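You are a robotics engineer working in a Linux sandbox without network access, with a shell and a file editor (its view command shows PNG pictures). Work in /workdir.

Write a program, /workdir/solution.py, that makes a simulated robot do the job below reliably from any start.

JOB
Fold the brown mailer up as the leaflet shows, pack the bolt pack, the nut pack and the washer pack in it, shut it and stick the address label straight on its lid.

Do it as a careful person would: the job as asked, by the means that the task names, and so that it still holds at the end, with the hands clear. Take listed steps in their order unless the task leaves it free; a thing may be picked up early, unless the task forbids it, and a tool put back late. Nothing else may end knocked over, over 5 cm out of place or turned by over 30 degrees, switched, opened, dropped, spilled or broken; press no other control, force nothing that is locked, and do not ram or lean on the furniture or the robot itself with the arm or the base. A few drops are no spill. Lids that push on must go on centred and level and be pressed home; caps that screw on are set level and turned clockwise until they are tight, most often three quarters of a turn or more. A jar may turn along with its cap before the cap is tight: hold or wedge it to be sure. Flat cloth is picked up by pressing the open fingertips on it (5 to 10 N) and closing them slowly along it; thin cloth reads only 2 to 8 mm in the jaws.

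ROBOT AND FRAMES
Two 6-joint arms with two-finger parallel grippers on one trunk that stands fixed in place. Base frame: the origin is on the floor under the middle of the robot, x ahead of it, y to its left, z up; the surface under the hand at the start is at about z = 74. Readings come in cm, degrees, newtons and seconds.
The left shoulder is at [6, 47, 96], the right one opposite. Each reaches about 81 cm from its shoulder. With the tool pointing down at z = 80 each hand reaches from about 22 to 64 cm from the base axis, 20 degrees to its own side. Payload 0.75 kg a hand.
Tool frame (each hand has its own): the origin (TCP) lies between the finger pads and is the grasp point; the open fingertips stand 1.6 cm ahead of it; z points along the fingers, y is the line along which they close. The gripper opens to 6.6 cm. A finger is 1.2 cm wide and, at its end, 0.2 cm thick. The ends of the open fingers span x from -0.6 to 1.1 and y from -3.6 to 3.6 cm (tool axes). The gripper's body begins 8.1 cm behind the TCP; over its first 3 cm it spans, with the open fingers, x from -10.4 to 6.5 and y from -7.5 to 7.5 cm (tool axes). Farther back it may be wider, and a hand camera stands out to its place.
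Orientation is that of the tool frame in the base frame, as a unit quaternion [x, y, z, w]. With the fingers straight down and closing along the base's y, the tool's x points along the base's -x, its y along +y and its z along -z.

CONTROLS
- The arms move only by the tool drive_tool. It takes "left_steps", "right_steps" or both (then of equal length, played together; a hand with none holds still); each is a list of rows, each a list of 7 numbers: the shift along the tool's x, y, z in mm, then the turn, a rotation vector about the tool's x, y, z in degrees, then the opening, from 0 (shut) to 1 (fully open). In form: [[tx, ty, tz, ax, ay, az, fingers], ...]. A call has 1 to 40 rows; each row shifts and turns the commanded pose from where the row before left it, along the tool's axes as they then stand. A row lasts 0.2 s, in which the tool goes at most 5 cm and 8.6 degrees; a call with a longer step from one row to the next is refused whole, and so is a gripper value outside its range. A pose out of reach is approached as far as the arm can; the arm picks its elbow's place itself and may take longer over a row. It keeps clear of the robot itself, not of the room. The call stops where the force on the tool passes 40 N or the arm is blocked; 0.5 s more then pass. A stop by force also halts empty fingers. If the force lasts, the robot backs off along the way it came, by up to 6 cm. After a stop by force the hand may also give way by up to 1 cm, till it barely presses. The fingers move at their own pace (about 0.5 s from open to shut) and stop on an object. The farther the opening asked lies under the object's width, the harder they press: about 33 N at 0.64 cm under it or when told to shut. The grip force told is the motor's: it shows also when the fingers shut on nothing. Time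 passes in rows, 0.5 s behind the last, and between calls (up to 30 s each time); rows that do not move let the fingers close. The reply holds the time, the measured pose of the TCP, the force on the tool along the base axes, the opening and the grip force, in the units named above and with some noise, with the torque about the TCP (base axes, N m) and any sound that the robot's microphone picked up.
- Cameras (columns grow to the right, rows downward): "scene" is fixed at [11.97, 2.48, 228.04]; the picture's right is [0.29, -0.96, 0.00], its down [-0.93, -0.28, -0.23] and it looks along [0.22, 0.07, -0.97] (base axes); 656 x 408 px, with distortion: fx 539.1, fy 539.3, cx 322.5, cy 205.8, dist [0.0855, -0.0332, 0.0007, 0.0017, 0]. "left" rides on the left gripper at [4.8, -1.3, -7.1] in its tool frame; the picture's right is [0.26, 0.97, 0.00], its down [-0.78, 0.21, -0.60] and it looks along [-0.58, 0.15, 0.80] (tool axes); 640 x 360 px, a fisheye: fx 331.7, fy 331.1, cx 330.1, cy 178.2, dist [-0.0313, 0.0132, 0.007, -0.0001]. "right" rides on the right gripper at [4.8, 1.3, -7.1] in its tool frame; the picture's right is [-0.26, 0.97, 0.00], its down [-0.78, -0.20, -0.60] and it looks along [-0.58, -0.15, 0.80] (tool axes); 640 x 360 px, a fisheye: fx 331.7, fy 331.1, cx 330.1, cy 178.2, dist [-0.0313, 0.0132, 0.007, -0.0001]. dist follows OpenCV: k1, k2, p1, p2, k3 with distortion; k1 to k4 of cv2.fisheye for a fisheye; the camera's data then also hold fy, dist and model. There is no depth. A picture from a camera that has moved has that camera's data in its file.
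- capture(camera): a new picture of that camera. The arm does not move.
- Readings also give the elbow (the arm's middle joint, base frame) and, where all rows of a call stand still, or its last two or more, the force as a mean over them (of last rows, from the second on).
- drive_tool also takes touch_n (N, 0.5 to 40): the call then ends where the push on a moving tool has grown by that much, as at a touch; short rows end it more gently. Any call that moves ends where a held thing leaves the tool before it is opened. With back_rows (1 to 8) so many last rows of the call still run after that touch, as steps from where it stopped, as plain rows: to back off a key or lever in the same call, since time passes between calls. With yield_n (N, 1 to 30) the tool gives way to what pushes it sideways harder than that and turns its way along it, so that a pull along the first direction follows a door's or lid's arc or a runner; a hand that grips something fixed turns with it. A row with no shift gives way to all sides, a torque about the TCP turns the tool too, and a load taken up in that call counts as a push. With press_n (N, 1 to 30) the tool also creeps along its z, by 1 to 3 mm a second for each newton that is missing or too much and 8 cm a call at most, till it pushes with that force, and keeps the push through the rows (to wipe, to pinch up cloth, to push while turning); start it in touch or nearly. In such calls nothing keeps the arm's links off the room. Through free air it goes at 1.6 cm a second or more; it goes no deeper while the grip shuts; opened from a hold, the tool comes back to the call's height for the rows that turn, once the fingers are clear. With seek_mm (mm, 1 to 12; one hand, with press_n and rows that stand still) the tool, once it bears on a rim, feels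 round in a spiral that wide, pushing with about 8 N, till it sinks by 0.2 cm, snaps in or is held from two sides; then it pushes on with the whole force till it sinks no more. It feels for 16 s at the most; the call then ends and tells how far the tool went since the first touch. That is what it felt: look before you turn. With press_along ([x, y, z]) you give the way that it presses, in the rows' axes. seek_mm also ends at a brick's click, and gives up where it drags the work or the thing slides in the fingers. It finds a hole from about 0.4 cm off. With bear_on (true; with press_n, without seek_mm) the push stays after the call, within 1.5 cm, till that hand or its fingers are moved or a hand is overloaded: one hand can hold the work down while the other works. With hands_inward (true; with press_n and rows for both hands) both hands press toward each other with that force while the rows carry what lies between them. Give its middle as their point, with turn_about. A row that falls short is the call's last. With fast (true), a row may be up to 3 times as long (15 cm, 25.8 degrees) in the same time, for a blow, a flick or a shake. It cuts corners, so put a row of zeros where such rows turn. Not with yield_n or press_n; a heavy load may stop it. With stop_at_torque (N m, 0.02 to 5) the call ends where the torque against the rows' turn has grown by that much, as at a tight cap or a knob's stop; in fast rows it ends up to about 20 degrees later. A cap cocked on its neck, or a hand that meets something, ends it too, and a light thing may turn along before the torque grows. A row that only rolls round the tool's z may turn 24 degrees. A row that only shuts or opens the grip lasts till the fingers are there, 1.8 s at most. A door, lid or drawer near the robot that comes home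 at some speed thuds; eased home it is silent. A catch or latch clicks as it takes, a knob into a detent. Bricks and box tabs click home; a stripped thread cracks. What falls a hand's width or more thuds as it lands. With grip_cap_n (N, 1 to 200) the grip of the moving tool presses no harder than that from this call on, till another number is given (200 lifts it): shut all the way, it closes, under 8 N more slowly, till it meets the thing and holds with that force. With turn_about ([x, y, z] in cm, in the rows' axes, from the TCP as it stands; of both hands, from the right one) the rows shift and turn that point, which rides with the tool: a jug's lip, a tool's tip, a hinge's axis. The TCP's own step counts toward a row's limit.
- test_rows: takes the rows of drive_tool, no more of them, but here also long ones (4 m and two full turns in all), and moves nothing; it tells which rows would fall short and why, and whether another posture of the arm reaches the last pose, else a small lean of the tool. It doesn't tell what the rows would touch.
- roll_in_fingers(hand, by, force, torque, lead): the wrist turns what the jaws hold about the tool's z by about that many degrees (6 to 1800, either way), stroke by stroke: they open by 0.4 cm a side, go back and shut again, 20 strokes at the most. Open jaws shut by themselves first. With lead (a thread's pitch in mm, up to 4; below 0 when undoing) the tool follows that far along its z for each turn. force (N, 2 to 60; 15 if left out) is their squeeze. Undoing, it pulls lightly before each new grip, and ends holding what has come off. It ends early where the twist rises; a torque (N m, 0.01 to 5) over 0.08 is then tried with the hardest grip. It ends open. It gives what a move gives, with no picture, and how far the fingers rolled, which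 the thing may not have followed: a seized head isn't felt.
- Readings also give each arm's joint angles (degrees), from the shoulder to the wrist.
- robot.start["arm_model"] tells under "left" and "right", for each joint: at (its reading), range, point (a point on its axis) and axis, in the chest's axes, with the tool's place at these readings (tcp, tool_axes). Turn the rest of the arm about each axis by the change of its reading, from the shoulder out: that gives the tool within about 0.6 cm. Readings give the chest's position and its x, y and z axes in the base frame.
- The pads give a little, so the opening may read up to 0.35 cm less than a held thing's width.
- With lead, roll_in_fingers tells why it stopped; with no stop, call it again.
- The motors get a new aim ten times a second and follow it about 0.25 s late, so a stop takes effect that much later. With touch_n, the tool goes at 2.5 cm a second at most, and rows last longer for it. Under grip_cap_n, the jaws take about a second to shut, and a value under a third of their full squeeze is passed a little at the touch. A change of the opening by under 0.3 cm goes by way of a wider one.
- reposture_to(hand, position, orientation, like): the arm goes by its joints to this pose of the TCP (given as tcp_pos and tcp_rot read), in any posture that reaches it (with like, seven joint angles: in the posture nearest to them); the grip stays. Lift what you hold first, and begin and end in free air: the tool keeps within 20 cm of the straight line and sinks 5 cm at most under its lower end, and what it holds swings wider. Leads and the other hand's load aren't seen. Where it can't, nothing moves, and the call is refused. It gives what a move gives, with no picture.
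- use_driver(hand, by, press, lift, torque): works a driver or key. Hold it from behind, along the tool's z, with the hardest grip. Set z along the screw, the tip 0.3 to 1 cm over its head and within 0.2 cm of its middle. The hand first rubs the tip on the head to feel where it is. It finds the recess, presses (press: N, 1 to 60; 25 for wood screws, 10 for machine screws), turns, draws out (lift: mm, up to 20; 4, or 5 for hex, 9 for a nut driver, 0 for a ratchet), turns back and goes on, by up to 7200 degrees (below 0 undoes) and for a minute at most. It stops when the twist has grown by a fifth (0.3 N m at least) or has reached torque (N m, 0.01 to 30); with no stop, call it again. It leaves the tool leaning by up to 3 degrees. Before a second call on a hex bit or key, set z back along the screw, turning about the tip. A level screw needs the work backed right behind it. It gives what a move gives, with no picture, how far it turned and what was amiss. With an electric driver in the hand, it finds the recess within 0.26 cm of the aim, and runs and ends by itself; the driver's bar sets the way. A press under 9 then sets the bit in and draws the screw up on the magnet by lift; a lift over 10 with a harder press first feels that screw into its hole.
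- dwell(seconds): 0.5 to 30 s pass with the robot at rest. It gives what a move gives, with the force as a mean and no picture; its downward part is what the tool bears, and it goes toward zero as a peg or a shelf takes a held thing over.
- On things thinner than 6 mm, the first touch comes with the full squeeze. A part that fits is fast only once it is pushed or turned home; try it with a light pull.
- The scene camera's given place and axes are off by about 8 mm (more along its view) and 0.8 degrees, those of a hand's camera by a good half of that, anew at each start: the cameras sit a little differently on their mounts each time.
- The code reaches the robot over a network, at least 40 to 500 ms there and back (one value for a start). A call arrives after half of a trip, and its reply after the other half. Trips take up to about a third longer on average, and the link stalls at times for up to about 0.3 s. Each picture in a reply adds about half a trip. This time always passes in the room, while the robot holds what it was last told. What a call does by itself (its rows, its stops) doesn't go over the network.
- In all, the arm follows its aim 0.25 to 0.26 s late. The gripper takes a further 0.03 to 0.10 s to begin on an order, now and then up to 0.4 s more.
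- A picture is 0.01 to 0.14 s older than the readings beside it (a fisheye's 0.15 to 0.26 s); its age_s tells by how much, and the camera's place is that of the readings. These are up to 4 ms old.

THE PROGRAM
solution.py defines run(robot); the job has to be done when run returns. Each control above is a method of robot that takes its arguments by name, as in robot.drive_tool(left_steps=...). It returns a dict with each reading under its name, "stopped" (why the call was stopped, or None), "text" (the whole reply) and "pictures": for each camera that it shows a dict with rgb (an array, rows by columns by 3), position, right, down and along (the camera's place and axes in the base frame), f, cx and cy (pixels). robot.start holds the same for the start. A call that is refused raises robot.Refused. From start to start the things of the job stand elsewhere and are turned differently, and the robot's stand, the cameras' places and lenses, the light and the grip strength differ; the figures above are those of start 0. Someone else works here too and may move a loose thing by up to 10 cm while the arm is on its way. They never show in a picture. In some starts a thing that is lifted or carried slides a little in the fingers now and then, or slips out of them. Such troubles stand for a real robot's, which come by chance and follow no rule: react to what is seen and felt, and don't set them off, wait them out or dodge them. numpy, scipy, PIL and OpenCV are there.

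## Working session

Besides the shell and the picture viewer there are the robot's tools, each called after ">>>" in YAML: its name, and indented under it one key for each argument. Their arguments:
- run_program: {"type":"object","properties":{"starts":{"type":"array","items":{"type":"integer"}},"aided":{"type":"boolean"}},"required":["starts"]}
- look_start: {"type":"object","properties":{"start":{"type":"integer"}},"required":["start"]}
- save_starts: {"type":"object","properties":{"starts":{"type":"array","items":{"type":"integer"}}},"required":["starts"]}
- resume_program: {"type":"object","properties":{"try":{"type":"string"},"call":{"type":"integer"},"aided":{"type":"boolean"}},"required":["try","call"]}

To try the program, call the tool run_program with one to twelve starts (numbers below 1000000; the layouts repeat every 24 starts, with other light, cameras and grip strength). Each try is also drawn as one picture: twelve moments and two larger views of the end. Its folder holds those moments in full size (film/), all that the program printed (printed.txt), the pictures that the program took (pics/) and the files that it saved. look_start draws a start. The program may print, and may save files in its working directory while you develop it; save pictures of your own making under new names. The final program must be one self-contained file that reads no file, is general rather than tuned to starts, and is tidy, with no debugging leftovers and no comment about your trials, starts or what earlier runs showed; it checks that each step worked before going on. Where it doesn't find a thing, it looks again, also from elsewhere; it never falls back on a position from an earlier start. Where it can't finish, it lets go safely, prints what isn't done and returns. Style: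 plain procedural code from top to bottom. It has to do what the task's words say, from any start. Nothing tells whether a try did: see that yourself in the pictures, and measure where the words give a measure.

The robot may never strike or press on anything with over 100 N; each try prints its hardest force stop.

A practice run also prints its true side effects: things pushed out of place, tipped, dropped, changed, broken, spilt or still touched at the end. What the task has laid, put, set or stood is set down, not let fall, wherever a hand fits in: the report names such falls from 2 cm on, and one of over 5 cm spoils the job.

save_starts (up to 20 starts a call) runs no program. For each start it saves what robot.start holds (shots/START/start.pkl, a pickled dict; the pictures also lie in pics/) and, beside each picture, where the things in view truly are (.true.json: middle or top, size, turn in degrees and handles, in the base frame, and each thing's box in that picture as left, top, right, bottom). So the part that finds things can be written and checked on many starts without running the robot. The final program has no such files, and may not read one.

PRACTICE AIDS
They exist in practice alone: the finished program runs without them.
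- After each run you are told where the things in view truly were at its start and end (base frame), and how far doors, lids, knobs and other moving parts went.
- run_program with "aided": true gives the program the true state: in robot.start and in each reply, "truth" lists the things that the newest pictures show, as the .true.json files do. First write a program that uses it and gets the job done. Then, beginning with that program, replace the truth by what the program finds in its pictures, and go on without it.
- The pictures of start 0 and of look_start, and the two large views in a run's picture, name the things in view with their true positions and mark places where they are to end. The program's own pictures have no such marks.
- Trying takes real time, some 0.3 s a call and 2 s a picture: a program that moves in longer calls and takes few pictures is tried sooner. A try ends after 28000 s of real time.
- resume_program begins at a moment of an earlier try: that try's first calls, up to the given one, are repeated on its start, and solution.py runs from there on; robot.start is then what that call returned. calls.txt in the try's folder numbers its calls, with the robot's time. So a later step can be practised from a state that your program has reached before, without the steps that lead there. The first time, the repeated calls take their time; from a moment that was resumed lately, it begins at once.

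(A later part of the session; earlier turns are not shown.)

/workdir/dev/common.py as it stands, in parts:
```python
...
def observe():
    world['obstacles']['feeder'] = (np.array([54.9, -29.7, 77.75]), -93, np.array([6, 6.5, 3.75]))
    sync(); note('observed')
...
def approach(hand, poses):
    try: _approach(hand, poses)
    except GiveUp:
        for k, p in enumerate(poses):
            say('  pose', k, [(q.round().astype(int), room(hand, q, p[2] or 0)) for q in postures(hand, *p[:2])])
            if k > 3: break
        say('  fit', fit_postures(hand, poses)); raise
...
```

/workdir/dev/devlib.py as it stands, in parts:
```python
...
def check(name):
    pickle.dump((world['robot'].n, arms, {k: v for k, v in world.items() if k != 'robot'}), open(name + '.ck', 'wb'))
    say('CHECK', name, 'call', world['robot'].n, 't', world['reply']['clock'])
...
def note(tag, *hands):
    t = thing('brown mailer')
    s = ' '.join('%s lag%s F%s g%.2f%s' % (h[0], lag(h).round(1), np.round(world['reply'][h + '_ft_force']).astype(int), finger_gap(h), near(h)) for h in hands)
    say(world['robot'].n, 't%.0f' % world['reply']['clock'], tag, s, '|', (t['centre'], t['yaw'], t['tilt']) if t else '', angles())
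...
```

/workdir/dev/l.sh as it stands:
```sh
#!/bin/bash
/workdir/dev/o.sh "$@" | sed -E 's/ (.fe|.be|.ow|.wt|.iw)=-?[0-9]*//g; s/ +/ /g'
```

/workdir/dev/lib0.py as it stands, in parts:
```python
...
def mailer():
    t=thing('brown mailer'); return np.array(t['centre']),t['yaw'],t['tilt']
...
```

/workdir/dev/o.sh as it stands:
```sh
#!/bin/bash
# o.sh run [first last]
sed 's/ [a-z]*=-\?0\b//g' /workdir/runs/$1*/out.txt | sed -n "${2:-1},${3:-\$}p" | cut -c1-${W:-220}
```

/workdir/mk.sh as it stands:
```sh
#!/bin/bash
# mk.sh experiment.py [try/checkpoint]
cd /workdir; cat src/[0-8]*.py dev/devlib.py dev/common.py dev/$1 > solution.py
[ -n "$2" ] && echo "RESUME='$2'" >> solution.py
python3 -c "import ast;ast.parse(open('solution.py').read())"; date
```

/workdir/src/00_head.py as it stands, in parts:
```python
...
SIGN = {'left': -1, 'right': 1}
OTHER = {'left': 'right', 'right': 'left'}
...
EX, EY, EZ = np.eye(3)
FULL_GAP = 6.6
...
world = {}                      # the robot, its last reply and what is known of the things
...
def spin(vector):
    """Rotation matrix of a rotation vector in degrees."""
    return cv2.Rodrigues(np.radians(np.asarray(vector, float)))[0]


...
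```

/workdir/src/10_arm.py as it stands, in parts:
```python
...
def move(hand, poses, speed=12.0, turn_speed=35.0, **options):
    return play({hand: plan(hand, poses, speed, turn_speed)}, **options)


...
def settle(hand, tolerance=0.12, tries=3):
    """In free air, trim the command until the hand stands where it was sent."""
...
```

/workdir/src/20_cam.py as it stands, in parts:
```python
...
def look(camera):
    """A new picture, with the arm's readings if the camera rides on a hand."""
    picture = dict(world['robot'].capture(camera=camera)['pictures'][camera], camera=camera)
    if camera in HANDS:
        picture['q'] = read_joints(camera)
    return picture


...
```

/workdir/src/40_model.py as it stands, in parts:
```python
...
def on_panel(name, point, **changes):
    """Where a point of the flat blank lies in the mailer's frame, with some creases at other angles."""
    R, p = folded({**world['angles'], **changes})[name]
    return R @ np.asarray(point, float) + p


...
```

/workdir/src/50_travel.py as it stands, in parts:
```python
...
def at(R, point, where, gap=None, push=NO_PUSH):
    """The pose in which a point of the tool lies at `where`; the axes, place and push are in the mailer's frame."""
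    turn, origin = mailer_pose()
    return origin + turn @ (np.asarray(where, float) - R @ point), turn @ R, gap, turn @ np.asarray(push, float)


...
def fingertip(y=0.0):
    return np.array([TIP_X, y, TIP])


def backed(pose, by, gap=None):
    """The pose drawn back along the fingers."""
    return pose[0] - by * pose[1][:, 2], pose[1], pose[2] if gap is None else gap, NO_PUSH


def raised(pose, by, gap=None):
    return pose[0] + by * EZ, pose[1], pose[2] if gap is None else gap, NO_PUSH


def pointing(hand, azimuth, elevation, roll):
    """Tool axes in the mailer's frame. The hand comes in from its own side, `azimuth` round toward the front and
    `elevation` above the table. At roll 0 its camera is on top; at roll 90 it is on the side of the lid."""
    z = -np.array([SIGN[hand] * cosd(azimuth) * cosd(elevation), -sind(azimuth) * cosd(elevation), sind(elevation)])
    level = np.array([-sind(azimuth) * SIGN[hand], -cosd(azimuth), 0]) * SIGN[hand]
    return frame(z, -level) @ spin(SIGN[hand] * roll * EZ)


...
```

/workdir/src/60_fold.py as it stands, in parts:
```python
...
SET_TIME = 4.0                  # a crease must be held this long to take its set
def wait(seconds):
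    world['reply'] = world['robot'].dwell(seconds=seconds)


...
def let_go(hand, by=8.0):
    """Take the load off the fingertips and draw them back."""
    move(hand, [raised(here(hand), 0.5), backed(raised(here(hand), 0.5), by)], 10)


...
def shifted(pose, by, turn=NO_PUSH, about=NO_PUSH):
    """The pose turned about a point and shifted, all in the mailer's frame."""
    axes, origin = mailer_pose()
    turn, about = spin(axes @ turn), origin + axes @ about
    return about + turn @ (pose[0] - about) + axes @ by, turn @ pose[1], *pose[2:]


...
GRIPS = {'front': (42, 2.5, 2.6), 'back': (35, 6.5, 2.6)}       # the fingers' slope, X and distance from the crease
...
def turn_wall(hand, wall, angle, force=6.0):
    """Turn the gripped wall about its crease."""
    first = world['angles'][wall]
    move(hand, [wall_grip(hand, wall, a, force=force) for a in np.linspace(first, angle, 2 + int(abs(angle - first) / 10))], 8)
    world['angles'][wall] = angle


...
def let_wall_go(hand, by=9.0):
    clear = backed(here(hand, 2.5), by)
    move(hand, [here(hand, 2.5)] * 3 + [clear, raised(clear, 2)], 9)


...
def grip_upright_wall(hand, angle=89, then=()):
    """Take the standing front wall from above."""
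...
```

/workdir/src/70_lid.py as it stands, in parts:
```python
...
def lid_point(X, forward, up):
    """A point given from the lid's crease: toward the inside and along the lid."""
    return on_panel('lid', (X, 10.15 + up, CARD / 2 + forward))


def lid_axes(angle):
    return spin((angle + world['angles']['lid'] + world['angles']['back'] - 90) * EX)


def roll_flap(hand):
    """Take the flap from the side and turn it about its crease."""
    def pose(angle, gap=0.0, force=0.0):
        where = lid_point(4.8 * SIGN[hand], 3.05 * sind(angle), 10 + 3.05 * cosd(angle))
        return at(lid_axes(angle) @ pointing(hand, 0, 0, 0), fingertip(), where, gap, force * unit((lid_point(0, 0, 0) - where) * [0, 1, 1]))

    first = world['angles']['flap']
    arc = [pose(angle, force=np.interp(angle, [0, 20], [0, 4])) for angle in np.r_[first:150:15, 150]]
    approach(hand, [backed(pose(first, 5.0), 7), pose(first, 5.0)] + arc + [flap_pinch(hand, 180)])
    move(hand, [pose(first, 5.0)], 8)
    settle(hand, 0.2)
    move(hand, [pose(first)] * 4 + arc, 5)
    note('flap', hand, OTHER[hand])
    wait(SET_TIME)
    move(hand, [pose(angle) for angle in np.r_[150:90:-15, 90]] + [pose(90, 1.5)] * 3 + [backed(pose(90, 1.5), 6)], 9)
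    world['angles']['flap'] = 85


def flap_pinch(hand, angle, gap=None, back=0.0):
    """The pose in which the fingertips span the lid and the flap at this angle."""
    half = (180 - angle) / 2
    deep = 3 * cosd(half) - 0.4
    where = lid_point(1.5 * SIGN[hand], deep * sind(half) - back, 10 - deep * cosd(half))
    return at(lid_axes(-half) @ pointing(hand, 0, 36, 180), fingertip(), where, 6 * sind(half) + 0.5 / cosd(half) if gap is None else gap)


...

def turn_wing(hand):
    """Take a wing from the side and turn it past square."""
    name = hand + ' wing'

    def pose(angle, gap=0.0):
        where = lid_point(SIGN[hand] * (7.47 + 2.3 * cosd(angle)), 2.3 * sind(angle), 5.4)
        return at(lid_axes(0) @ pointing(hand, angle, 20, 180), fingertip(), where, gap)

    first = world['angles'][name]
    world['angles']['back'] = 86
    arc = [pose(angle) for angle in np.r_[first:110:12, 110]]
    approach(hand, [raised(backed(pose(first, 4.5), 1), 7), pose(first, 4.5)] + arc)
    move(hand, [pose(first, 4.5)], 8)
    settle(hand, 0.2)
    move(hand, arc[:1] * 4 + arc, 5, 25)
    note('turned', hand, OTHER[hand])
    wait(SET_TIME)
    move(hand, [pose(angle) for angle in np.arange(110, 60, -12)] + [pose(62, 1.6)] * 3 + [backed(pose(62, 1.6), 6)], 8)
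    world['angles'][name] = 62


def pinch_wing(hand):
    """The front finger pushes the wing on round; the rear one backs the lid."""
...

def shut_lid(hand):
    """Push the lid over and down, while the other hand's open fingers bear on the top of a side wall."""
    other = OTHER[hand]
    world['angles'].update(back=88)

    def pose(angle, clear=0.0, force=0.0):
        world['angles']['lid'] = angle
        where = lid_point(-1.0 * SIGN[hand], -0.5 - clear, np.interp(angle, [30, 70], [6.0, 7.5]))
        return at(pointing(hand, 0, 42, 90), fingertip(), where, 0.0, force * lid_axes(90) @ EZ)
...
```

>>> resume_program:
  try: "052_start20"
  call: 261
  aided: true

```text
start 20: the program ran to its end; ended at 586 s after 35 calls; force stops 0; side effects: sp box right dust is still touched; picture: runs/057_start20/film.png
truly, at the start (base frame, cm): brown mailer middle [40.9, -0.7, 74.1], turned -88.0 degrees; bolt pack middle [57.6, 14.9, 75.0], turned 19.0 degrees; brown mailer inside top [41.3, -0.7, 74.3], turned -88.0 degrees; nut pack middle [45.2, 23.0, 74.9], turned 88.0 degrees; washer pack middle [64.6, 41.4, 74.9], turned 117.0 degrees; address label middle [50.4, -29.4, 81.5], turned -93.0 degrees; brown mailer right front ear middle [33.7, -11.4, 74.1], turned to -0.0 degrees (shut 90.0, open 0.0); brown mailer front wall middle [33.3, -0.9, 74.1], turned to 0.0 degrees (shut 90.0, open 0.0); brown mailer left front ear middle [33.1, 9.5, 74.1], turned to -0.0 degrees (shut 90.0, open 0.0); brown mailer right outer wall middle [41.2, -11.8, 74.1], turned to -0.0 degrees (shut 90.0, open 0.0); brown mailer left inner wall middle [40.4, 16.0, 74.1], turned to 0.0 degrees (shut 90.0, open 0.0); brown mailer left wall top middle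 [40.5, 13.2, 74.1], turned to -0.0 degrees (shut 90.0, open 0.0); brown mailer right wall top middle [41.3, -14.6, 74.1], turned to -0.0 degrees (shut 90.0, open 0.0); brown mailer left outer wall middle [40.6, 10.4, 74.1], turned to -0.0 degrees (shut 90.0, open 0.0); brown mailer right inner wall middle [41.3, -17.4, 74.1], turned to 0.0 degrees (shut 90.0, open 0.0); brown mailer right back ear middle [48.7, -11.0, 74.1], turned to 0.0 degrees (shut 90.0, open 0.0)
truly, at the end (base frame, cm): brown mailer middle [28.3, 5.9, 74.3], turned 179.0 degrees; bolt pack middle [57.7, 18.6, 75.0], turned -1.0 degrees; brown mailer inside top [28.3, 5.5, 74.4], turned 179.0 degrees; nut pack middle [49.1, 25.9, 74.9], turned 66.0 degrees; washer pack middle [64.6, 41.4, 74.9], turned 117.0 degrees; address label middle [50.4, -29.4, 81.5], turned -93.0 degrees; brown mailer left lid wing middle [32.1, 2.8, 86.0], turned to 98.0 degrees (shut 90.0, open 0.0); brown mailer left wall top middle [34.7, 5.8, 81.5], turned to 93.5 degrees (shut 90.0, open 0.0); brown mailer left outer wall middle [35.7, 5.8, 79.3], turned to 89.4 degrees (shut 90.0, open 0.0); brown mailer lid middle [25.2, 1.1, 83.8], turned to 1.2 degrees (shut 90.0, open 0.0); brown mailer tuck flap middle [23.9, 3.4, 87.9], turned to 102.5 degrees (shut 90.0, open 0.0); brown mailer back wall middle [27.5, 0.8, 76.6], turned to 91.5 degrees (shut 90.0, open 0.0); brown mailer front wall middle [27.6, 11.1, 76.6], turned to 88.5 degrees (shut 90.0, open 0.0); brown mailer right lid wing middle [18.3, 2.9, 81.6], turned to 97.3 degrees (shut 90.0, open 0.0); brown mailer right wall top middle [18.9, 5.9, 76.5], turned to 93.5 degrees (shut 90.0, open 0.0); brown mailer right back ear middle [19.7, 3.1, 73.9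], turned to 89.4 degrees (shut 90.0, open 0.0)
truly, parts that move: brown mailer right front ear turns from 90 (shut) to 0 (open) degrees: -0 at the start, -0 to -0 on the way, -0 at the end; brown mailer front wall turns from 90 (shut) to 0 (open) degrees: 0 at the start, 0 to 88.5 on the way, 88.5 at the end; brown mailer left front ear turns from 90 (shut) to 0 (open) degrees: -0 at the start, -0 to 89.7 on the way, 89.4 at the end; brown mailer right outer wall turns from 90 (shut) to 0 (open) degrees: -0 at the start, -0 to 89.4 on the way, 89.4 at the end; brown mailer left inner wall turns from 90 (shut) to 0 (open) degrees: 0 at the start, 0 to 91.5 on the way, 85.6 at the end; brown mailer left wall top turns from 90 (shut) to 0 (open) degrees: -0 at the start, -0 to 93.5 on the way, 93.5 at the end; brown mailer right wall top turns from 90 (shut) to 0 (open) degrees: -0 at the start, -0 to 93.7 on the way, 93.5 at the end; brown mailer left outer wall turns from 90 (shut) to 0 (open) degrees: -0 at the start, -0 to 90.3 on the way, 89.4 at the end
```

```bash
cd /workdir; dev/l.sh 057 | cut -c1-220
```

```text
261 t532 observed | ([42.6, 1.6, 74.2], -90.0, 1) fw=88 bw=85 llw=98 rlw=98
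262 t535 observed | ([42.6, 2.2, 74.1], -93.0, 0) tf=103 llw=98 rlw=98
271 t548 pinned l lag[-0.1 0.1 -0.2] F[ 0 -1 17] g5.45 | ([42.6, 2.2, 74.2], -93.0, 0) fw=88 bw=85 llw=98 rlw=98
277 t558 lid r lag[-0. -0.1 -0.3] F[15 9 -5] g0.00 BODY right wing 0.4 l lag[-0.1 0.1 -0.2] F[ 0 -1 19] g5.48 BODY flap 0.4 | ([42.6, 2.2, 74.3], -93.0, 1) bw=92 l=14 tf=102 llw=98 r
278 t559 lid r lag[-0.1 0. 0. ] F[13 7 -4] g0.00 BODY lid -0.3 l lag[-0.2 0.1 -0.2] F[-1 1 17] g5.48 BODY flap 0.4 | ([41.4, 1.8, 74.5], -100.0, 3) bw=92 l=11 tf=102 llw=98 rlw=98
279 t560 lid r lag[ 0.1 -0.1 0. ] F[12 6 -2] g0.00 BODY lid -0.4 l lag[-0.2 0.1 -0.2] F[ 0 0 17] g5.48 BODY flap 0.3 | ([41.0, 1.7, 74.5], -103.0, 2) bw=92 l=12 tf=102 llw=98 rlw=98
280 t561 lid r lag[ 0. -0.2 -0.1] F[12 6 -3] g0.00 BODY lid -0.4 l lag[-0.2 0.1 -0.2] F[-2 -1 18] g5.48 BODY flap 0.3 | ([40.2, 1.5, 74.5], -107.0, 2) bw=92 l=12 tf=102 llw=98 rlw=98
281 t562 lid r lag[ 0.6 -0.6 -0.2] F[12 6 -4] g0.00 BODY lid 0.0 l lag[-0.3 0. -0.3] F[ 0 -1 18] g5.48 BODY flap 0.3 | ([39.5, 1.4, 74.5], -112.0, 3) bw=92 l=12 tf=102 llw=98 rlw=98
282 t563 lid r lag[ 0.9 -0.7 -0.2] F[12 7 -5] g0.00 BODY lid 0.1 l lag[-0.3 0.1 -0.3] F[ 0 -2 17] g5.51 BODY flap 0.3 | ([37.9, 1.4, 74.8], -120.0, 5) bw=92 l=12 tf=102 llw=98 rlw=98
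283 t564 lid r lag[ 0.9 -0.9 -0.2] F[12 6 -4] g0.00 BODY lid -0.1 l lag[-0.3 0.1 -0.4] F[ 0 0 17] g5.48 BODY flap 0.3 | ([36.2, 1.7, 75.2], -130.0, 7) bw=92 l=11 tf=102 llw=98 rlw=98
284 t564 lid r lag[ 0.6 -0.6 -0.1] F[ 8 6 -3] g0.00 BODY right wing -1.3 l lag[-0.2 0.5 -0.9] F[ 1 -2 5] g5.48 BODY flap -0.1 | ([32.0, 3.8, 78.0], -155.0, 27) fw=88 bw=92 l=2 tf=102 llw=98
285 t565 lid r lag[-0.3 0. 0. ] F[2 1 4] g0.00 BODY right wing -1.7 l lag[-0.8 1. -2.1] F[2 0 3] g5.51 BODY flap -0.3 | ([28.3, 5.9, 74.3], 179.0, 18) fw=88 bw=92 l=1 tf=102 llw=98
286 t566 lid r lag[-0.2 -0. -0.3] F[1 0 3] g0.00 BODY right wing -1.7 l lag[-0.8 1. -2.2] F[0 0 3] g5.51 BODY flap -0.3 | ([28.3, 5.9, 74.3], 179.0, 18) fw=88 bw=92 l=1 tf=102 llw=98
CHECK entered call 287 t 566.5
288 t568 lid r lag[-0.2 -0.2 -0.4] F[2 1 2] g0.00 BODY right wing -1.5 | ([28.3, 5.9, 74.3], 179.0, 18) fw=88 bw=92 l=1 tf=102 llw=98
289 t568 lid r lag[-0.4 -0.5 -1.2] F[-3 -3 3] g0.00 BODY right wing -1.3 | ([28.3, 5.9, 74.3], 179.0, 18) fw=88 bw=92 l=1 tf=102 llw=98
290 t570 lid r lag[-0.5 -0.8 -2.2] F[1 0 2] g0.00 BODY right wing -1.0 | ([28.3, 5.9, 74.3], 179.0, 18) fw=88 bw=92 l=1 tf=102 llw=98
293 t578 let go r lag[-0.1 0.2 -0.2] F[ 7 7 -4] g0.00 | ([28.3, 5.9, 74.3], 179.0, 18) fw=88 bw=92 l=1 tf=102 llw=98
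295 t580 observed | ([28.3, 5.9, 74.3], 179.0, 18) fw=88 bw=92 l=1 tf=102 llw=98
296 t586 observed | ([28.3, 5.9, 74.3], 179.0, 18) fw=88 bw=92 l=1 tf=102 llw=98
```

```bash
cd /workdir; python3 - <<'E'
import pickle,numpy as np
np.set_printoptions(precision=1,suppress=True,linewidth=200)
L=pickle.load(open('runs/053_start20/log.pkl','rb'))
for e in L[1:12]:
    r=e['r']; q=np.array(r['left_joint angles'])[[0,1,3,4,5,6]]+e['cal']['left'][0]
    t=[t for t in r.get('truth') or [] if t['name']=='brown mailer']
    print(e['n'],e['name'],e['aim']['left'],q-e['aim']['left'],r['left_tcp_pos'],r['left_ft_force'],t and t[0]['centre'])
E
```

```text
262 drive_tool [  32.    18.   115.3 -116.2  -40.    70.5] [ 0.1 -0.  -0.2 -0.  -0.   0.2] [39.11, 14.31, 88.19] [-0.5, 0.3, -6.0] [42.6, 2.2, 74.1]
263 drive_tool [  32.    18.   115.3 -116.2  -40.    70.5] [-0.  -0.  -0.3 -0.1 -0.1  0.2] [39.15, 14.33, 88.25] [1.0, -2.4, -4.7] [42.6, 2.2, 74.1]
264 reposture_to [ 50.4   9.1 106.  -75.9   5.7 -11.6] [-0.1  0.2  0.   2.1 -0.1 -2. ] [44.4, 7.17, 102.79] [2.5, -0.6, -2.3] [42.6, 2.2, 74.1]
265 reposture_to [ 68.7  32.3  88.8 -35.7  51.4 -93.7] [ 0.  -0.2  0.2 -0.3 -0.1  0.1] [33.29, 4.33, 85.19] [-2.4, 8.2, 0.9] [42.6, 2.2, 74.1]
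266 drive_tool [ 64.9  41.3  85.4 -38.6  45.  -92.4] [ 0.2 -0.3 -0.6  0.2  0.6 -0.6] [36.85, 3.85, 79.66] [-4.4, 8.4, 6.6] [42.9, 2.1, 74.1]
267 drive_tool [ 64.9  41.3  85.4 -38.6  45.  -92.4] [ 0.1 -0.2 -0.6 -0.4 -0.   0.3] [37.07, 3.77, 79.63] [-2.7, 0.1, 9.4] [43.1, 2.0, 74.1]
268 drive_tool [ 64.9  41.3  85.4 -38.6  45.  -92.4] [ 0.1 -0.3 -0.1 -0.7 -0.4  0.1] [37.06, 3.81, 79.61] [0.0, -4.4, 10.6] [43.1, 2.0, 74.1]
269 drive_tool [ 64.9  41.3  85.4 -38.6  45.  -92.4] [ 0.1 -0.3 -0.1 -0.5 -0.3 -0.5] [37.02, 3.85, 79.59] [1.0, -6.6, 11.7] [43.1, 2.0, 74.2]
270 drive_tool [ 64.9  41.3  85.4 -38.6  45.  -92.4] [ 0.1 -0.4 -0.1 -0.5 -0.3 -0.5] [37.01, 3.86, 79.59] [0.8, -5.1, 12.0] [43.1, 2.0, 74.2]
271 reposture_to [ 64.9  41.3  85.4 -38.6  45.  -92.4] [ 0.1 -0.4 -0.1 -0.5 -0.3 -0.5] [37.0, 3.87, 79.59] [0.6, -5.1, 12.5] [43.1, 2.0, 74.2]
272 reposture_to [ 64.9  41.3  85.4 -38.6  45.  -92.4] [-0.4  0.7  0.8  0.7 -0.2 -0.5] [36.73, 4.96, 78.08] [-1.0, 1.1, 3.6] [43.1, 2.0, 74.1]
```

```bash
cd /workdir; python3 - <<'E'
s=open('src/70_lid.py').read()
s=s[:s.index('def shut_lid')]+'''def lid_push(hand, angle, clear=0.0, force=0.0):
    """The pose in which the shut fingers push the lid, near enough to its crease not to tip the mailer."""
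    world['angles']['lid'] = angle
    where = lid_point(1.0 * SIGN[hand], -0.6 - clear, np.interp(angle, [36, 55, 70], [3.3, 5.2, 7.5]))
    return at(pointing(hand, -8, 34, 90), fingertip(), where, 0.0, force * lid_axes(90) @ EZ)


def crease_lid(hand):
    """Bend the lid over as far as it goes while the other hand grips the front wall."""
    world['angles'].update(back=88)
    poses = [lid_push(hand, 93), lid_push(hand, 0, 2.0)][::-1]
    approach(hand, [raised(backed(poses[0], 8), 2)] + poses)
    move(hand, poses[:1], 8)
    world['angles'].update(back=92)
    for angle in (0, 14, 28, 38):
        move(hand, [lid_push(hand, angle, force=3)], 5)
        note('creased', hand, OTHER[hand])
    wait(SET_TIME)
    move(hand, [lid_push(hand, 15), lid_push(hand, 15, 1.5)], 5)
    note('back', hand, OTHER[hand])


def shut_lid(hand):
    """Push the lid over and down, while the other hand's open fingers stand at the foot of the front wall as a stop."""
    other = OTHER[hand]
    stop = at(pointing(other, 90, 62, 0), fingertip(), (1.0 * SIGN[hand], -5.8, 1.0), FULL_GAP)
    before = shifted(stop, -1.2 * EY)
    first = world['angles']['lid']
    approach(other, [backed(before, 7), before, stop])
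    move(other, [before], 6)
    settle(other, 0.2)
    move(other, [stop], 3)
    note('stop', hand, other)
    for angle in np.r_[first:58:8, 58, 63, 68, 74, 80]:
        move(hand, [lid_push(hand, angle, force=2)], 5)
        note('lid', hand, other)
    look(other)
    check('entered')
    for angle, force in ((85, 3), (90, 6), (92, 12)):
        move(hand, [lid_push(hand, angle, force=force)], 3)
        note('lid', hand)
    look(other)
    wait(SET_TIME)
    move(hand, [lid_push(hand, 90, 1.0), backed(raised(lid_push(hand, 90, 1.0), 8), 6)], 4)
    note('let go', hand)
    look(other)
'''
open('src/70_lid.py','w').write(s)
E
cat > dev/e25.py <<'E'
def main(robot):
    GRIPS['front'] = (47, 4.6, 3.4)
    observe(); crease_lid('right'); turn_wall('left', 'front', 84, 3); let_wall_go('left'); observe(); check('creased')
    shut_lid('right'); observe(); wait(5); observe()
E
./mk.sh e25.py 052_start20/wing2
```

```text
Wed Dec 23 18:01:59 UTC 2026
```

>>> resume_program:
  try: "052_start20"
  call: 261
  aided: true

```text
start 20: the program ran to its end; ended at 591 s after 38 calls; force stops 0; side effects: sp box front is still touched; picture: runs/058_start20/film.png
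truly, at the start (base frame, cm): brown mailer middle [40.9, -0.7, 74.1], turned -88.0 degrees; bolt pack middle [57.6, 14.9, 75.0], turned 19.0 degrees; brown mailer inside top [41.3, -0.7, 74.3], turned -88.0 degrees; nut pack middle [45.2, 23.0, 74.9], turned 88.0 degrees; washer pack middle [64.6, 41.4, 74.9], turned 117.0 degrees; address label middle [50.4, -29.4, 81.5], turned -93.0 degrees; brown mailer right front ear middle [33.7, -11.4, 74.1], turned to -0.0 degrees (shut 90.0, open 0.0); brown mailer front wall middle [33.3, -0.9, 74.1], turned to 0.0 degrees (shut 90.0, open 0.0); brown mailer left front ear middle [33.1, 9.5, 74.1], turned to -0.0 degrees (shut 90.0, open 0.0); brown mailer right outer wall middle [41.2, -11.8, 74.1], turned to -0.0 degrees (shut 90.0, open 0.0); brown mailer left inner wall middle [40.4, 16.0, 74.1], turned to 0.0 degrees (shut 90.0, open 0.0); brown mailer left wall top middle [40.5, 13.2, 74.1], turned to -0.0 degrees (shut 90.0, open 0.0); brown mailer right wall top middle [41.3, -14.6, 74.1], turned to -0.0 degrees (shut 90.0, open 0.0); brown mailer left outer wall middle [40.6, 10.4, 74.1], turned to -0.0 degrees (shut 90.0, open 0.0); brown mailer right inner wall middle [41.3, -17.4, 74.1], turned to 0.0 degrees (shut 90.0, open 0.0); brown mailer right back ear middle [48.7, -11.0, 74.1], turned to 0.0 degrees (shut 90.0, open 0.0)
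truly, at the end (base frame, cm): brown mailer middle [43.0, 0.8, 74.1], turned -91.0 degrees; bolt pack middle [57.7, 18.6, 75.0], turned -1.0 degrees; nut pack middle [49.1, 25.9, 74.9], turned 66.0 degrees; washer pack middle [64.6, 41.4, 74.9], turned 117.0 degrees; address label middle [50.4, -29.4, 81.5], turned -93.0 degrees; brown mailer front wall middle [37.9, 0.9, 76.6], turned to 89.3 degrees (shut 90.0, open 0.0); brown mailer tuck flap middle [39.0, 0.8, 82.6], turned to 102.6 degrees (shut 90.0, open 0.0); brown mailer right front ear middle [39.9, -7.4, 76.5], turned to 89.4 degrees (shut 90.0, open 0.0); brown mailer lid middle [43.9, 0.8, 81.9], turned to 55.0 degrees (shut 90.0, open 0.0); brown mailer right inner wall middle [42.9, -7.1, 76.7], turned to 85.6 degrees (shut 90.0, open 0.0); brown mailer left front ear middle [40.3, 9.1, 76.5], turned to 89.4 degrees (shut 90.0, open 0.0); brown mailer right lid wing middle [42.7, -6.4, 80.5], turned to 97.4 degrees (shut 90.0, open 0.0); brown mailer right outer wall middle [42.8, -7.8, 76.7], turned to 89.5 degrees (shut 90.0, open 0.0); brown mailer right wall top middle [42.9, -7.5, 79.1], turned to 93.6 degrees (shut 90.0, open 0.0); brown mailer left inner wall middle [43.2, 8.7, 76.7], turned to 88.6 degrees (shut 90.0, open 0.0); brown mailer left outer wall middle [43.2, 9.4, 76.7], turned to 89.4 degrees (shut 90.0, open 0.0)
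truly, parts that move: brown mailer right front ear turns from 90 (shut) to 0 (open) degrees: -0 at the start, -0 to 89.4 on the way, 89.4 at the end; brown mailer front wall turns from 90 (shut) to 0 (open) degrees: 0 at the start, 0 to 89.3 on the way, 89.3 at the end; brown mailer left front ear turns from 90 (shut) to 0 (open) degrees: -0 at the start, -0 to 89.4 on the way, 89.4 at the end; brown mailer right outer wall turns from 90 (shut) to 0 (open) degrees: -0 at the start, -0 to 89.5 on the way, 89.5 at the end; brown mailer left inner wall turns from 90 (shut) to 0 (open) degrees: 0 at the start, 0 to 91.5 on the way, 88.6 at the end; brown mailer left wall top turns from 90 (shut) to 0 (open) degrees: -0 at the start, -0 to 90.6 on the way, 90.6 at the end; brown mailer right wall top turns from 90 (shut) to 0 (open) degrees: -0 at the start, -0 to 93.7 on the way, 93.6 at the end; brown mailer left outer wall turns from 90 (shut) to 0 (open) degrees: -0 at the start, -0 to 89.4 on the way, 89.4 at the end
```

```bash
cd /workdir; dev/l.sh 058 | cut -c1-220
```

```text
261 t532 observed | ([42.6, 1.6, 74.2], -90.0, 1) fw=88 bw=85 llw=98 rlw=98
266 t542 creased r lag[-0.1 -0.3 -0.2] F[17 6 -6] g0.00 BODY lid 0.2 l lag[ 0. -0.1 0.1] F[-1 3 17] g0.27 | ([42.3, 1.4, 74.4], -92.0, 3) fw=89 bw=86 l=11 tf=103 rlw=98
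267 t543 creased r lag[ 0.2 -0.4 -0.2] F[16 5 -6] g0.00 BODY flap 0.3 l lag[-0.1 -0.1 0.1] F[-1 3 18] g0.27 | ([42.2, 1.3, 74.5], -93.0, 4) fw=89 bw=87 l=13 tf=103 rlw=98
268 t544 creased r lag[ 0.5 -0.5 -0. ] F[15 6 -2] g0.00 BODY flap 0.5 l lag[-0.1 -0.1 0.1] F[-2 4 19] g0.27 | ([42.2, 1.2, 74.5], -93.0, 4) fw=89 bw=88 l=17 tf=103 llw=98 rlw=98
269 t544 creased r lag[ 0.6 -0.5 -0. ] F[15 6 -2] g0.00 l lag[-0.1 -0.1 0. ] F[-2 3 17] g0.27 | ([42.1, 1.2, 74.5], -94.0, 4) fw=89 bw=89 l=21 tf=103 llw=98 rlw=98
271 t550 back r lag[-0. -0.1 0.2] F[-10 -7 2] g0.00 l lag[-0.1 -0.2 0.1] F[-3 2 15] g0.24 | ([42.2, 1.2, 74.4], -93.0, 3) fw=89 bw=92 l=8 tf=103 rlw=98
273 t555 observed | ([42.9, 1.3, 74.1], -91.0, 0) bw=92 l=7 tf=103 llw=98 rlw=98
CHECK creased call 273 t 554.6
278 t563 stop r lag[ 0.1 -0.1 0.2] F[-7 -3 2] g0.00 l lag[-0. -0.1 0.1] F[-7 10 3] g6.59 | ([43.1, 1.3, 74.1], -91.0, 0) fw=89 bw=92 l=7 tf=103 llw=98 rlw=98
279 t564 lid r lag[-0.1 -0.1 0. ] F[13 6 -4] g0.00 l lag[-0.1 -0.2 0. ] F[-3 5 3] g6.59 | ([43.1, 1.2, 74.3], -92.0, 2) fw=89 bw=92 l=14 tf=103 llw=98 rlw=98
280 t564 lid r lag[ 0.1 -0.1 0.2] F[13 6 -2] g0.00 l lag[-0.1 -0.2 0.1] F[-4 5 4] g6.59 | ([43.1, 1.2, 74.4], -92.0, 3) fw=89 bw=92 l=15 tf=103 llw=98 rlw=98
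281 t565 lid r lag[ 0.2 -0.2 0.3] F[13 5 -3] g0.00 l lag[-0.2 -0.3 0.1] F[-3 5 4] g6.59 | ([43.1, 1.2, 74.5], -93.0, 3) fw=89 bw=92 l=18 tf=103 llw=98 rlw=98
282 t566 lid r lag[ 0.4 -0.3 0.4] F[13 4 -2] g0.00 l lag[-0.3 -0.3 0.1] F[-4 4 3] g6.59 | ([43.1, 1.1, 74.5], -94.0, 4) fw=89 bw=92 l=19 tf=103 llw=98 rlw=98
283 t567 lid r lag[ 0.7 -0.4 0.4] F[13 5 -1] g0.00 l lag[-0.3 -0.3 0. ] F[-4 4 2] g6.59 | ([43.1, 1.0, 74.6], -95.0, 5) fw=89 bw=92 l=22 tf=103 llw=98 rlw=98
284 t568 lid r lag[ 0.6 -0.4 0.6] F[12 6 -1] g0.00 l lag[-0.4 -0.4 0. ] F[-4 4 2] g6.59 | ([43.1, 1.0, 75.0], -95.0, 9) fw=89 bw=92 l=26 tf=103 llw=98 rlw=98
285 t569 lid r lag[ 1. -0.4 0.9] F[11 5 1] g0.00 l lag[-0.6 -0.5 0. ] F[-4 4 3] g6.59 | ([42.9, 1.0, 75.3], -94.0, 13) fw=89 bw=92 l=28 tf=103 llw=98 rlw=98
286 t569 lid r lag[ 1.1 -0.4 1.1] F[12 6 2] g0.00 l lag[-0.6 -0.5 -0. ] F[-4 4 3] g6.59 | ([42.8, 1.0, 75.4], -94.0, 15) fw=89 bw=92 l=30 tf=103 llw=98 rlw=98
287 t570 lid r lag[ 1.6 -0.5 1.2] F[12 5 2] g0.00 l lag[-0.8 -0.6 -0. ] F[-4 3 2] g6.59 | ([42.6, 1.0, 75.6], -93.0, 16) fw=89 bw=92 l=32 tf=106 llw=98 rlw=98
288 t571 lid r lag[ 2. -0.7 1.4] F[13 5 2] g0.00 l lag[-1. -0.8 -0.1] F[-5 3 1] g6.59 | ([42.3, 0.8, 75.6], -93.0, 17) fw=89 bw=92 l=35 tf=111 llw=98 rlw=98
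289 t572 lid r lag[ 2.4 -0.9 1.5] F[10 2 8] g0.00 l lag[-1.1 -0.8 -0.1] F[-5 2 2] g6.59 | ([42.1, 0.6, 75.5], -92.0, 15) fw=89 bw=92 l=44 tf=112 llw=98 rlw=98
290 t573 lid r lag[ 0.2 -0.2 -0. ] F[-1 -1 5] g0.00 l lag[-0.6 -0.5 -0.1] F[-4 3 1] g6.59 | ([42.5, 0.8, 74.1], -92.0, 0) fw=89 bw=92 l=75 tf=103 llw=98 rlw=98
CHECK entered call 291 t 572.9
292 t574 lid r lag[ 0.1 -0.3 -0.2] F[2 0 5] g0.00 | ([42.6, 0.8, 74.1], -92.0, 0) fw=89 bw=92 l=82 tf=102 rlw=97
293 t575 lid r lag[-0. -0.4 -0.7] F[2 0 6] g0.00 | ([42.6, 0.8, 74.1], -92.0, 0) fw=89 bw=92 l=92 tf=102 rlw=97
294 t576 lid r lag[ 0. -0.3 -0.5] F[-3 -3 14] g0.00 | ([42.6, 0.8, 74.1], -92.0, 0) fw=89 bw=92 l=92 tf=102 rlw=97
297 t585 let go r lag[-0.1 0. -0.1] F[ 7 6 -4] g0.00 | ([43.0, 0.8, 74.1], -91.0, 0) fw=89 l=55 tf=103 rlw=97
298 t585 observed | ([43.0, 0.8, 74.1], -91.0, 0) fw=89 l=55 tf=103 rlw=97
299 t591 observed | ([43.0, 0.8, 74.1], -91.0, 0) fw=89 l=55 tf=103 rlw=97
```

```bash
cd /workdir; cp src/70_lid.py dev/old_70_lid_058.py; python3 - <<'E'
s=open('src/70_lid.py').read()
s=s.replace("for angle in np.r_[first:150:15, 150]]\n    approach(hand, [backed(pose(first, 5.0), 7), pose(first, 5.0)] + arc + [flap_pinch(hand, 180)])","for angle in np.r_[first:112:15, 112]]\n    approach(hand, [backed(pose(first, 5.0), 7), pose(first, 5.0)] + arc)")
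s=s.replace("""[pose(angle) for angle in np.r_[150:90:-15, 90]] + [pose(90, 1.5)] * 3 + [backed(pose(90, 1.5), 6)], 9)
    world['angles']['flap'] = 85""","""[pose(angle) for angle in np.r_[112:60:-13, 60]] + [pose(60, 1.5)] * 3 + [backed(pose(60, 1.5), 6)], 9)
    world['angles']['flap'] = 60""")
s=s[:s.index('def flap_pinch')]+s[s.index('def turn_wing'):s.index('def lid_push')]+'''def shut_lid(hand):
    """With one fingertip on the flap and the other behind the lid, squeeze the flap in and lead the lid down; then press it home."""
    holder = OTHER[hand]

    def pose(lid, flap, lean, gap=3.0, force=0.0):
        """The front fingertip is on the flap."""
        world['angles'].update(lid=lid, flap=flap, back=np.interp(lid, [0, 15], [86, 92]))
        R = spin(lean * EX) @ pointing(hand, 0, 45, 180)
        return at(R, fingertip(-gap / 2 * np.sign(R[1, 1])), on_panel('flap', (0.5 * SIGN[hand], 22.45, -0.05)), gap, -force * EZ)

    def pressing(lid, lean, gap, force):
        """The rear fingertip is on the lid."""
        world['angles'].update(lid=lid)
        R = spin(lean * EX) @ pointing(hand, 0, 45, 180)
        return at(R, fingertip(gap / 2 * np.sign(R[1, 1])), lid_point(0.5 * SIGN[hand], -0.3, 7.7), gap, -force * EZ)

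    known = dict(world['angles'])
    first = raised(pose(known['lid'], known['flap'], -3, 3.8), 1.0)
    held = [pose(lid, flap, lean, gap, 1) for lid, flap, lean, gap in ((12, 72, -3, 3.8), (24, 86, -3, 3.8), (30, 98, -3, 3.4), (35, 108, -1, 3.0))]
    free = [pose(lid, 108, lid - 36, force=2) for lid in (44, 53, 60, 65, 70)]
    home = [pressing(75, 25, 5.0, 4), pressing(83, 15, 5.8, 6), pressing(90, 10, 5.8, 9), pressing(91, 10, 5.8, 15)]
    world['angles'].update(known)
    approach(hand, [backed(first, 6), first] + held + free + home)
    move(hand, [first], 8)
    settle(hand, 0.2)
    for step in held:
        move(hand, [step], 4)
        note('lid', hand, holder)
    check('held')
    turn_wall(holder, 'front', 85, 3)
    let_wall_go(holder)
    note('free', hand, holder)
    for step in free:
        move(hand, [step], 4)
        note('lid', hand)
    look(OTHER[hand])
    check('entered')
    for step in home:
        move(hand, [step], 3)
        note('home', hand)
    wait(SET_TIME)
    let_go(hand)
    note('let go', hand)
    look(OTHER[hand])
'''
open('src/70_lid.py','w').write(s)
E
cat > dev/e24.py <<'E'
def main(robot):
    observe()
    roll_flap('left'); observe(); check('flap')
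    turn_wing('left'); observe(); pinch_wing('left'); observe(); check('wing1')
    let_wall_go('right'); grip_upright_wall('left', 88); observe(); check('swap')
    turn_wing('right'); observe(); pinch_wing('right'); observe(); check('wing2')
    shut_lid('right'); observe(); wait(5); observe()
E
./mk.sh e24.py 045_start20/moved
```

```text
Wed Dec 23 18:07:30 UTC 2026
```

>>> resume_program:
  try: "045_start20"
  call: 187
  aided: true

```text
start 20: the program ran to its end; ended at 545 s after 87 calls; force stops 0; side effects: none; picture: runs/059_start20/film.png
truly, at the start (base frame, cm): brown mailer middle [40.9, -0.7, 74.1], turned -88.0 degrees; bolt pack middle [57.6, 14.9, 75.0], turned 19.0 degrees; brown mailer inside top [41.3, -0.7, 74.3], turned -88.0 degrees; nut pack middle [45.2, 23.0, 74.9], turned 88.0 degrees; washer pack middle [64.6, 41.4, 74.9], turned 117.0 degrees; address label middle [50.4, -29.4, 81.5], turned -93.0 degrees; brown mailer right front ear middle [33.7, -11.4, 74.1], turned to -0.0 degrees (shut 90.0, open 0.0); brown mailer front wall middle [33.3, -0.9, 74.1], turned to 0.0 degrees (shut 90.0, open 0.0); brown mailer left front ear middle [33.1, 9.5, 74.1], turned to -0.0 degrees (shut 90.0, open 0.0); brown mailer right outer wall middle [41.2, -11.8, 74.1], turned to -0.0 degrees (shut 90.0, open 0.0); brown mailer left inner wall middle [40.4, 16.0, 74.1], turned to 0.0 degrees (shut 90.0, open 0.0); brown mailer left wall top middle [40.5, 13.2, 74.1], turned to -0.0 degrees (shut 90.0, open 0.0); brown mailer right wall top middle [41.3, -14.6, 74.1], turned to -0.0 degrees (shut 90.0, open 0.0); brown mailer left outer wall middle [40.6, 10.4, 74.1], turned to -0.0 degrees (shut 90.0, open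 0.0); brown mailer right inner wall middle [41.3, -17.4, 74.1], turned to 0.0 degrees (shut 90.0, open 0.0); brown mailer right back ear middle [48.7, -11.0, 74.1], turned to 0.0 degrees (shut 90.0, open 0.0)
truly, at the end (base frame, cm): brown mailer middle [42.6, 2.0, 74.1], turned -88.0 degrees; bolt pack middle [57.7, 18.6, 75.0], turned -1.0 degrees; brown mailer inside top [43.0, 2.0, 74.3], turned -88.0 degrees; nut pack middle [49.1, 25.9, 74.9], turned 66.0 degrees; washer pack middle [64.6, 41.4, 74.9], turned 117.0 degrees; address label middle [50.4, -29.4, 81.5], turned -93.0 degrees; brown mailer left wall top middle [42.3, 10.3, 79.2], turned to 83.6 degrees (shut 90.0, open 0.0); brown mailer right wall top middle [42.9, -6.3, 79.1], turned to 93.9 degrees (shut 90.0, open 0.0); brown mailer right front ear middle [39.7, -6.4, 76.7], turned to 89.4 degrees (shut 90.0, open 0.0); brown mailer left front ear middle [39.2, 10.2, 76.7], turned to 89.4 degrees (shut 90.0, open 0.0); brown mailer right lid wing middle [42.9, -5.2, 77.1], turned to 97.5 degrees (shut 90.0, open 0.0); brown mailer right inner wall middle [42.9, -5.9, 76.7], turned to 85.2 degrees (shut 90.0, open 0.0); brown mailer left lid wing middle [42.4, 9.2, 77.1], turned to 97.4 degrees (shut 90.0, open 0.0); brown mailer right outer wall middle [42.9, -6.6, 76.7], turned to 89.4 degrees (shut 90.0, open 0.0); brown mailer left inner wall middle [42.3, 9.9, 76.8], turned to 95.6 degrees (shut 90.0, open 0.0); brown mailer front wall middle [37.2, 1.8, 76.6], turned to 84.9 degrees (shut 90.0, open 0.0)
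truly, parts that move: brown mailer right front ear turns from 90 (shut) to 0 (open) degrees: -0 at the start, -0 to 89.4 on the way, 89.4 at the end; brown mailer front wall turns from 90 (shut) to 0 (open) degrees: 0 at the start, 0 to 89.5 on the way, 84.9 at the end; brown mailer left front ear turns from 90 (shut) to 0 (open) degrees: -0 at the start, -0 to 89.4 on the way, 89.4 at the end; brown mailer right outer wall turns from 90 (shut) to 0 (open) degrees: -0 at the start, -0 to 89.4 on the way, 89.4 at the end; brown mailer left inner wall turns from 90 (shut) to 0 (open) degrees: 0 at the start, 0 to 98 on the way, 95.6 at the end; brown mailer left wall top turns from 90 (shut) to 0 (open) degrees: -0 at the start, -0 to 83.6 on the way, 83.6 at the end; brown mailer right wall top turns from 90 (shut) to 0 (open) degrees: -0 at the start, -0 to 94.5 on the way, 93.9 at the end; brown mailer left outer wall turns from 90 (shut) to 0 (open) degrees: -0 at the start, -0 to 89.5 on the way, 89.5 at the end
```

```bash
cd /workdir; dev/l.sh 059 | grep -v ' wing [lr]' | cut -c1-220
```

```text
187 t374 observed | ([41.7, 2.2, 74.2], -90.0, 1) fw=90 bw=90
192 t387 flap l lag[-0.1 -0.1 -0.3] F[-6 3 7] g0.19 r lag[-0. 0. 0.] F[4 3 9] g0.19 | ([41.6, 2.2, 74.1], -90.0, 0) fw=89 bw=88 l=3 tf=111 llw=-13
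194 t395 observed | ([41.6, 2.1, 74.2], -90.0, 0) fw=89 bw=88 llw=-1
CHECK flap call 194 t 395.3
200 t412 turned l lag[ 0.2 0.2 -0.1] F[-4 11 3] g0.19 r lag[-0. -0. 0.1] F[ 1 0 10] g0.19 | ([41.7, 1.9, 74.2], -91.0, 0) fw=89 l=1 tf=64 llw=110
202 t421 observed | ([41.7, 1.9, 74.2], -91.0, 0) fw=89 bw=85 llw=63
217 t445 observed | ([41.7, 1.9, 74.2], -91.0, 0) fw=88 bw=85 llw=98
CHECK wing1 call 217 t 444.6
224 t456 holding l lag[ 0.2 -0. 0.1] F[ 1 0 15] g0.24 | ([42.0, 1.9, 74.2], -90.0, 1) fw=89 bw=85
224 t456 observed | ([42.0, 1.9, 74.2], -90.0, 1) fw=89 bw=85
CHECK swap call 224 t 456.0
230 t470 turned r lag[ 0.1 0.1 -0. ] F[ -5 -11 3] g0.19 l lag[ 0.2 -0.1 0.1] F[-1 2 15] g0.22 | ([42.1, 2.0, 74.2], -89.0, 0) fw=87 l=1 tf=64 rlw=110
232 t478 observed | ([42.1, 1.9, 74.2], -89.0, 0) fw=87 bw=85 rlw=63
248 t503 observed | ([42.1, 2.0, 74.2], -89.0, 0) fw=87 bw=85 llw=97 rlw=98
CHECK wing2 call 248 t 502.9
253 t513 lid r lag[ 0.3 -0.1 -0. ] F[12 8 0] g3.78 l lag[ 0.2 -0.1 0.1] F[ 1 1 14] g0.22 | ([42.1, 1.9, 74.1], -89.0, 0) fw=87 bw=85 l=9 tf=89 llw=97 rlw=98
254 t515 lid r lag[ 0.4 -0. 0.3] F[9 7 1] g3.81 l lag[ 0.2 -0.1 0.1] F[ 0 1 14] g0.22 | ([42.1, 1.9, 74.1], -89.0, 0) fw=87 bw=92 l=14 tf=99 llw=97 rlw=98
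255 t516 lid r lag[0.6 0.1 0.7] F[9 6 2] g3.24 l lag[ 0.2 -0.1 0.1] F[ 0 0 14] g0.22 | ([42.1, 1.9, 74.1], -89.0, 0) fw=87 bw=92 l=21 tf=106 llw=101 rlw=98
256 t517 lid r lag[1. 0.1 1.3] F[7 5 4] g3.05 l lag[ 0.2 -0.1 0.1] F[-1 0 14] g0.22 | ([42.1, 1.9, 74.1], -89.0, 0) fw=87 bw=92 l=23 tf=109 llw=105 rlw=98
CHECK held call 256 t 517.0
258 t521 free r lag[0.7 0.1 1.2] F[5 2 3] g3.05 l lag[-0.1 -0.3 0.2] F[ 3 -3 -6] g2.51 | ([42.1, 2.0, 74.1], -90.0, 0) bw=92 l=25 tf=108 llw=98 rlw=98
259 t522 lid r lag[0. 0.3 0.4] F[5 6 2] g3.05 | ([42.2, 2.1, 74.1], -90.0, 0) fw=85 l=42 tf=110 llw=98 rlw=98
260 t523 lid r lag[-0. 0.2 -0. ] F[7 7 0] g3.08 | ([42.6, 1.9, 74.1], -89.0, 0) fw=85 l=56 tf=105 llw=98 rlw=98
261 t524 lid r lag[0.2 0.1 0.1] F[1 1 2] g3.08 | ([42.9, 1.9, 74.1], -89.0, 0) fw=85 l=62 tf=102 llw=97 rlw=98
262 t525 lid r lag[ 0. -0. -0.2] F[1 2 4] g3.02 | ([43.0, 1.8, 74.1], -88.0, 0) fw=85 l=70 tf=99 llw=97 rlw=98
 >> 263 ['stopped in row 2 (right hand): the held thing left the tool; the commanded pose is now the measured one']
265 t528 lid r lag[ 0.1 -0.1 -0.3] F[2 1 6] g2.94 | ([43.1, 1.7, 74.1], -88.0, 0) fw=85 l=76 tf=97 llw=97 rlw=98
CHECK entered call 266 t 527.9
267 t530 home r lag[-0.3 -0.1 -0.7] F[-2 -3 2] g4.97 | ([42.5, 1.8, 74.1], -88.0, 0) fw=85 l=82 tf=95 llw=97 rlw=98
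268 t530 home r lag[-0.1 -0.2 -0.8] F[-5 -5 7] g5.78 | ([42.5, 1.8, 74.1], -88.0, 0) fw=85 l=91 tf=88 llw=97 rlw=98
269 t532 home r lag[ 0.1 0. -0. ] F[-7 -7 15] g5.78 | ([42.6, 2.0, 74.1], -88.0, 0) fw=85 l=91 tf=88 llw=97 rlw=98
270 t533 home r lag[0.2 0.1 0.1] F[-3 -5 19] g5.83 | ([42.6, 2.1, 74.1], -88.0, 0) fw=85 l=91 tf=88 llw=97 rlw=98
272 t540 let go r lag[ 0.1 0.1 -0.1] F[ 5 5 -5] g5.78 | ([42.6, 2.0, 74.1], -88.0, 0) fw=85 llw=97 rlw=98
273 t540 observed | ([42.6, 2.0, 74.1], -88.0, 0) fw=85 llw=97 rlw=98
274 t545 observed | ([42.6, 2.0, 74.1], -88.0, 0) fw=85 llw=97 rlw=98
```

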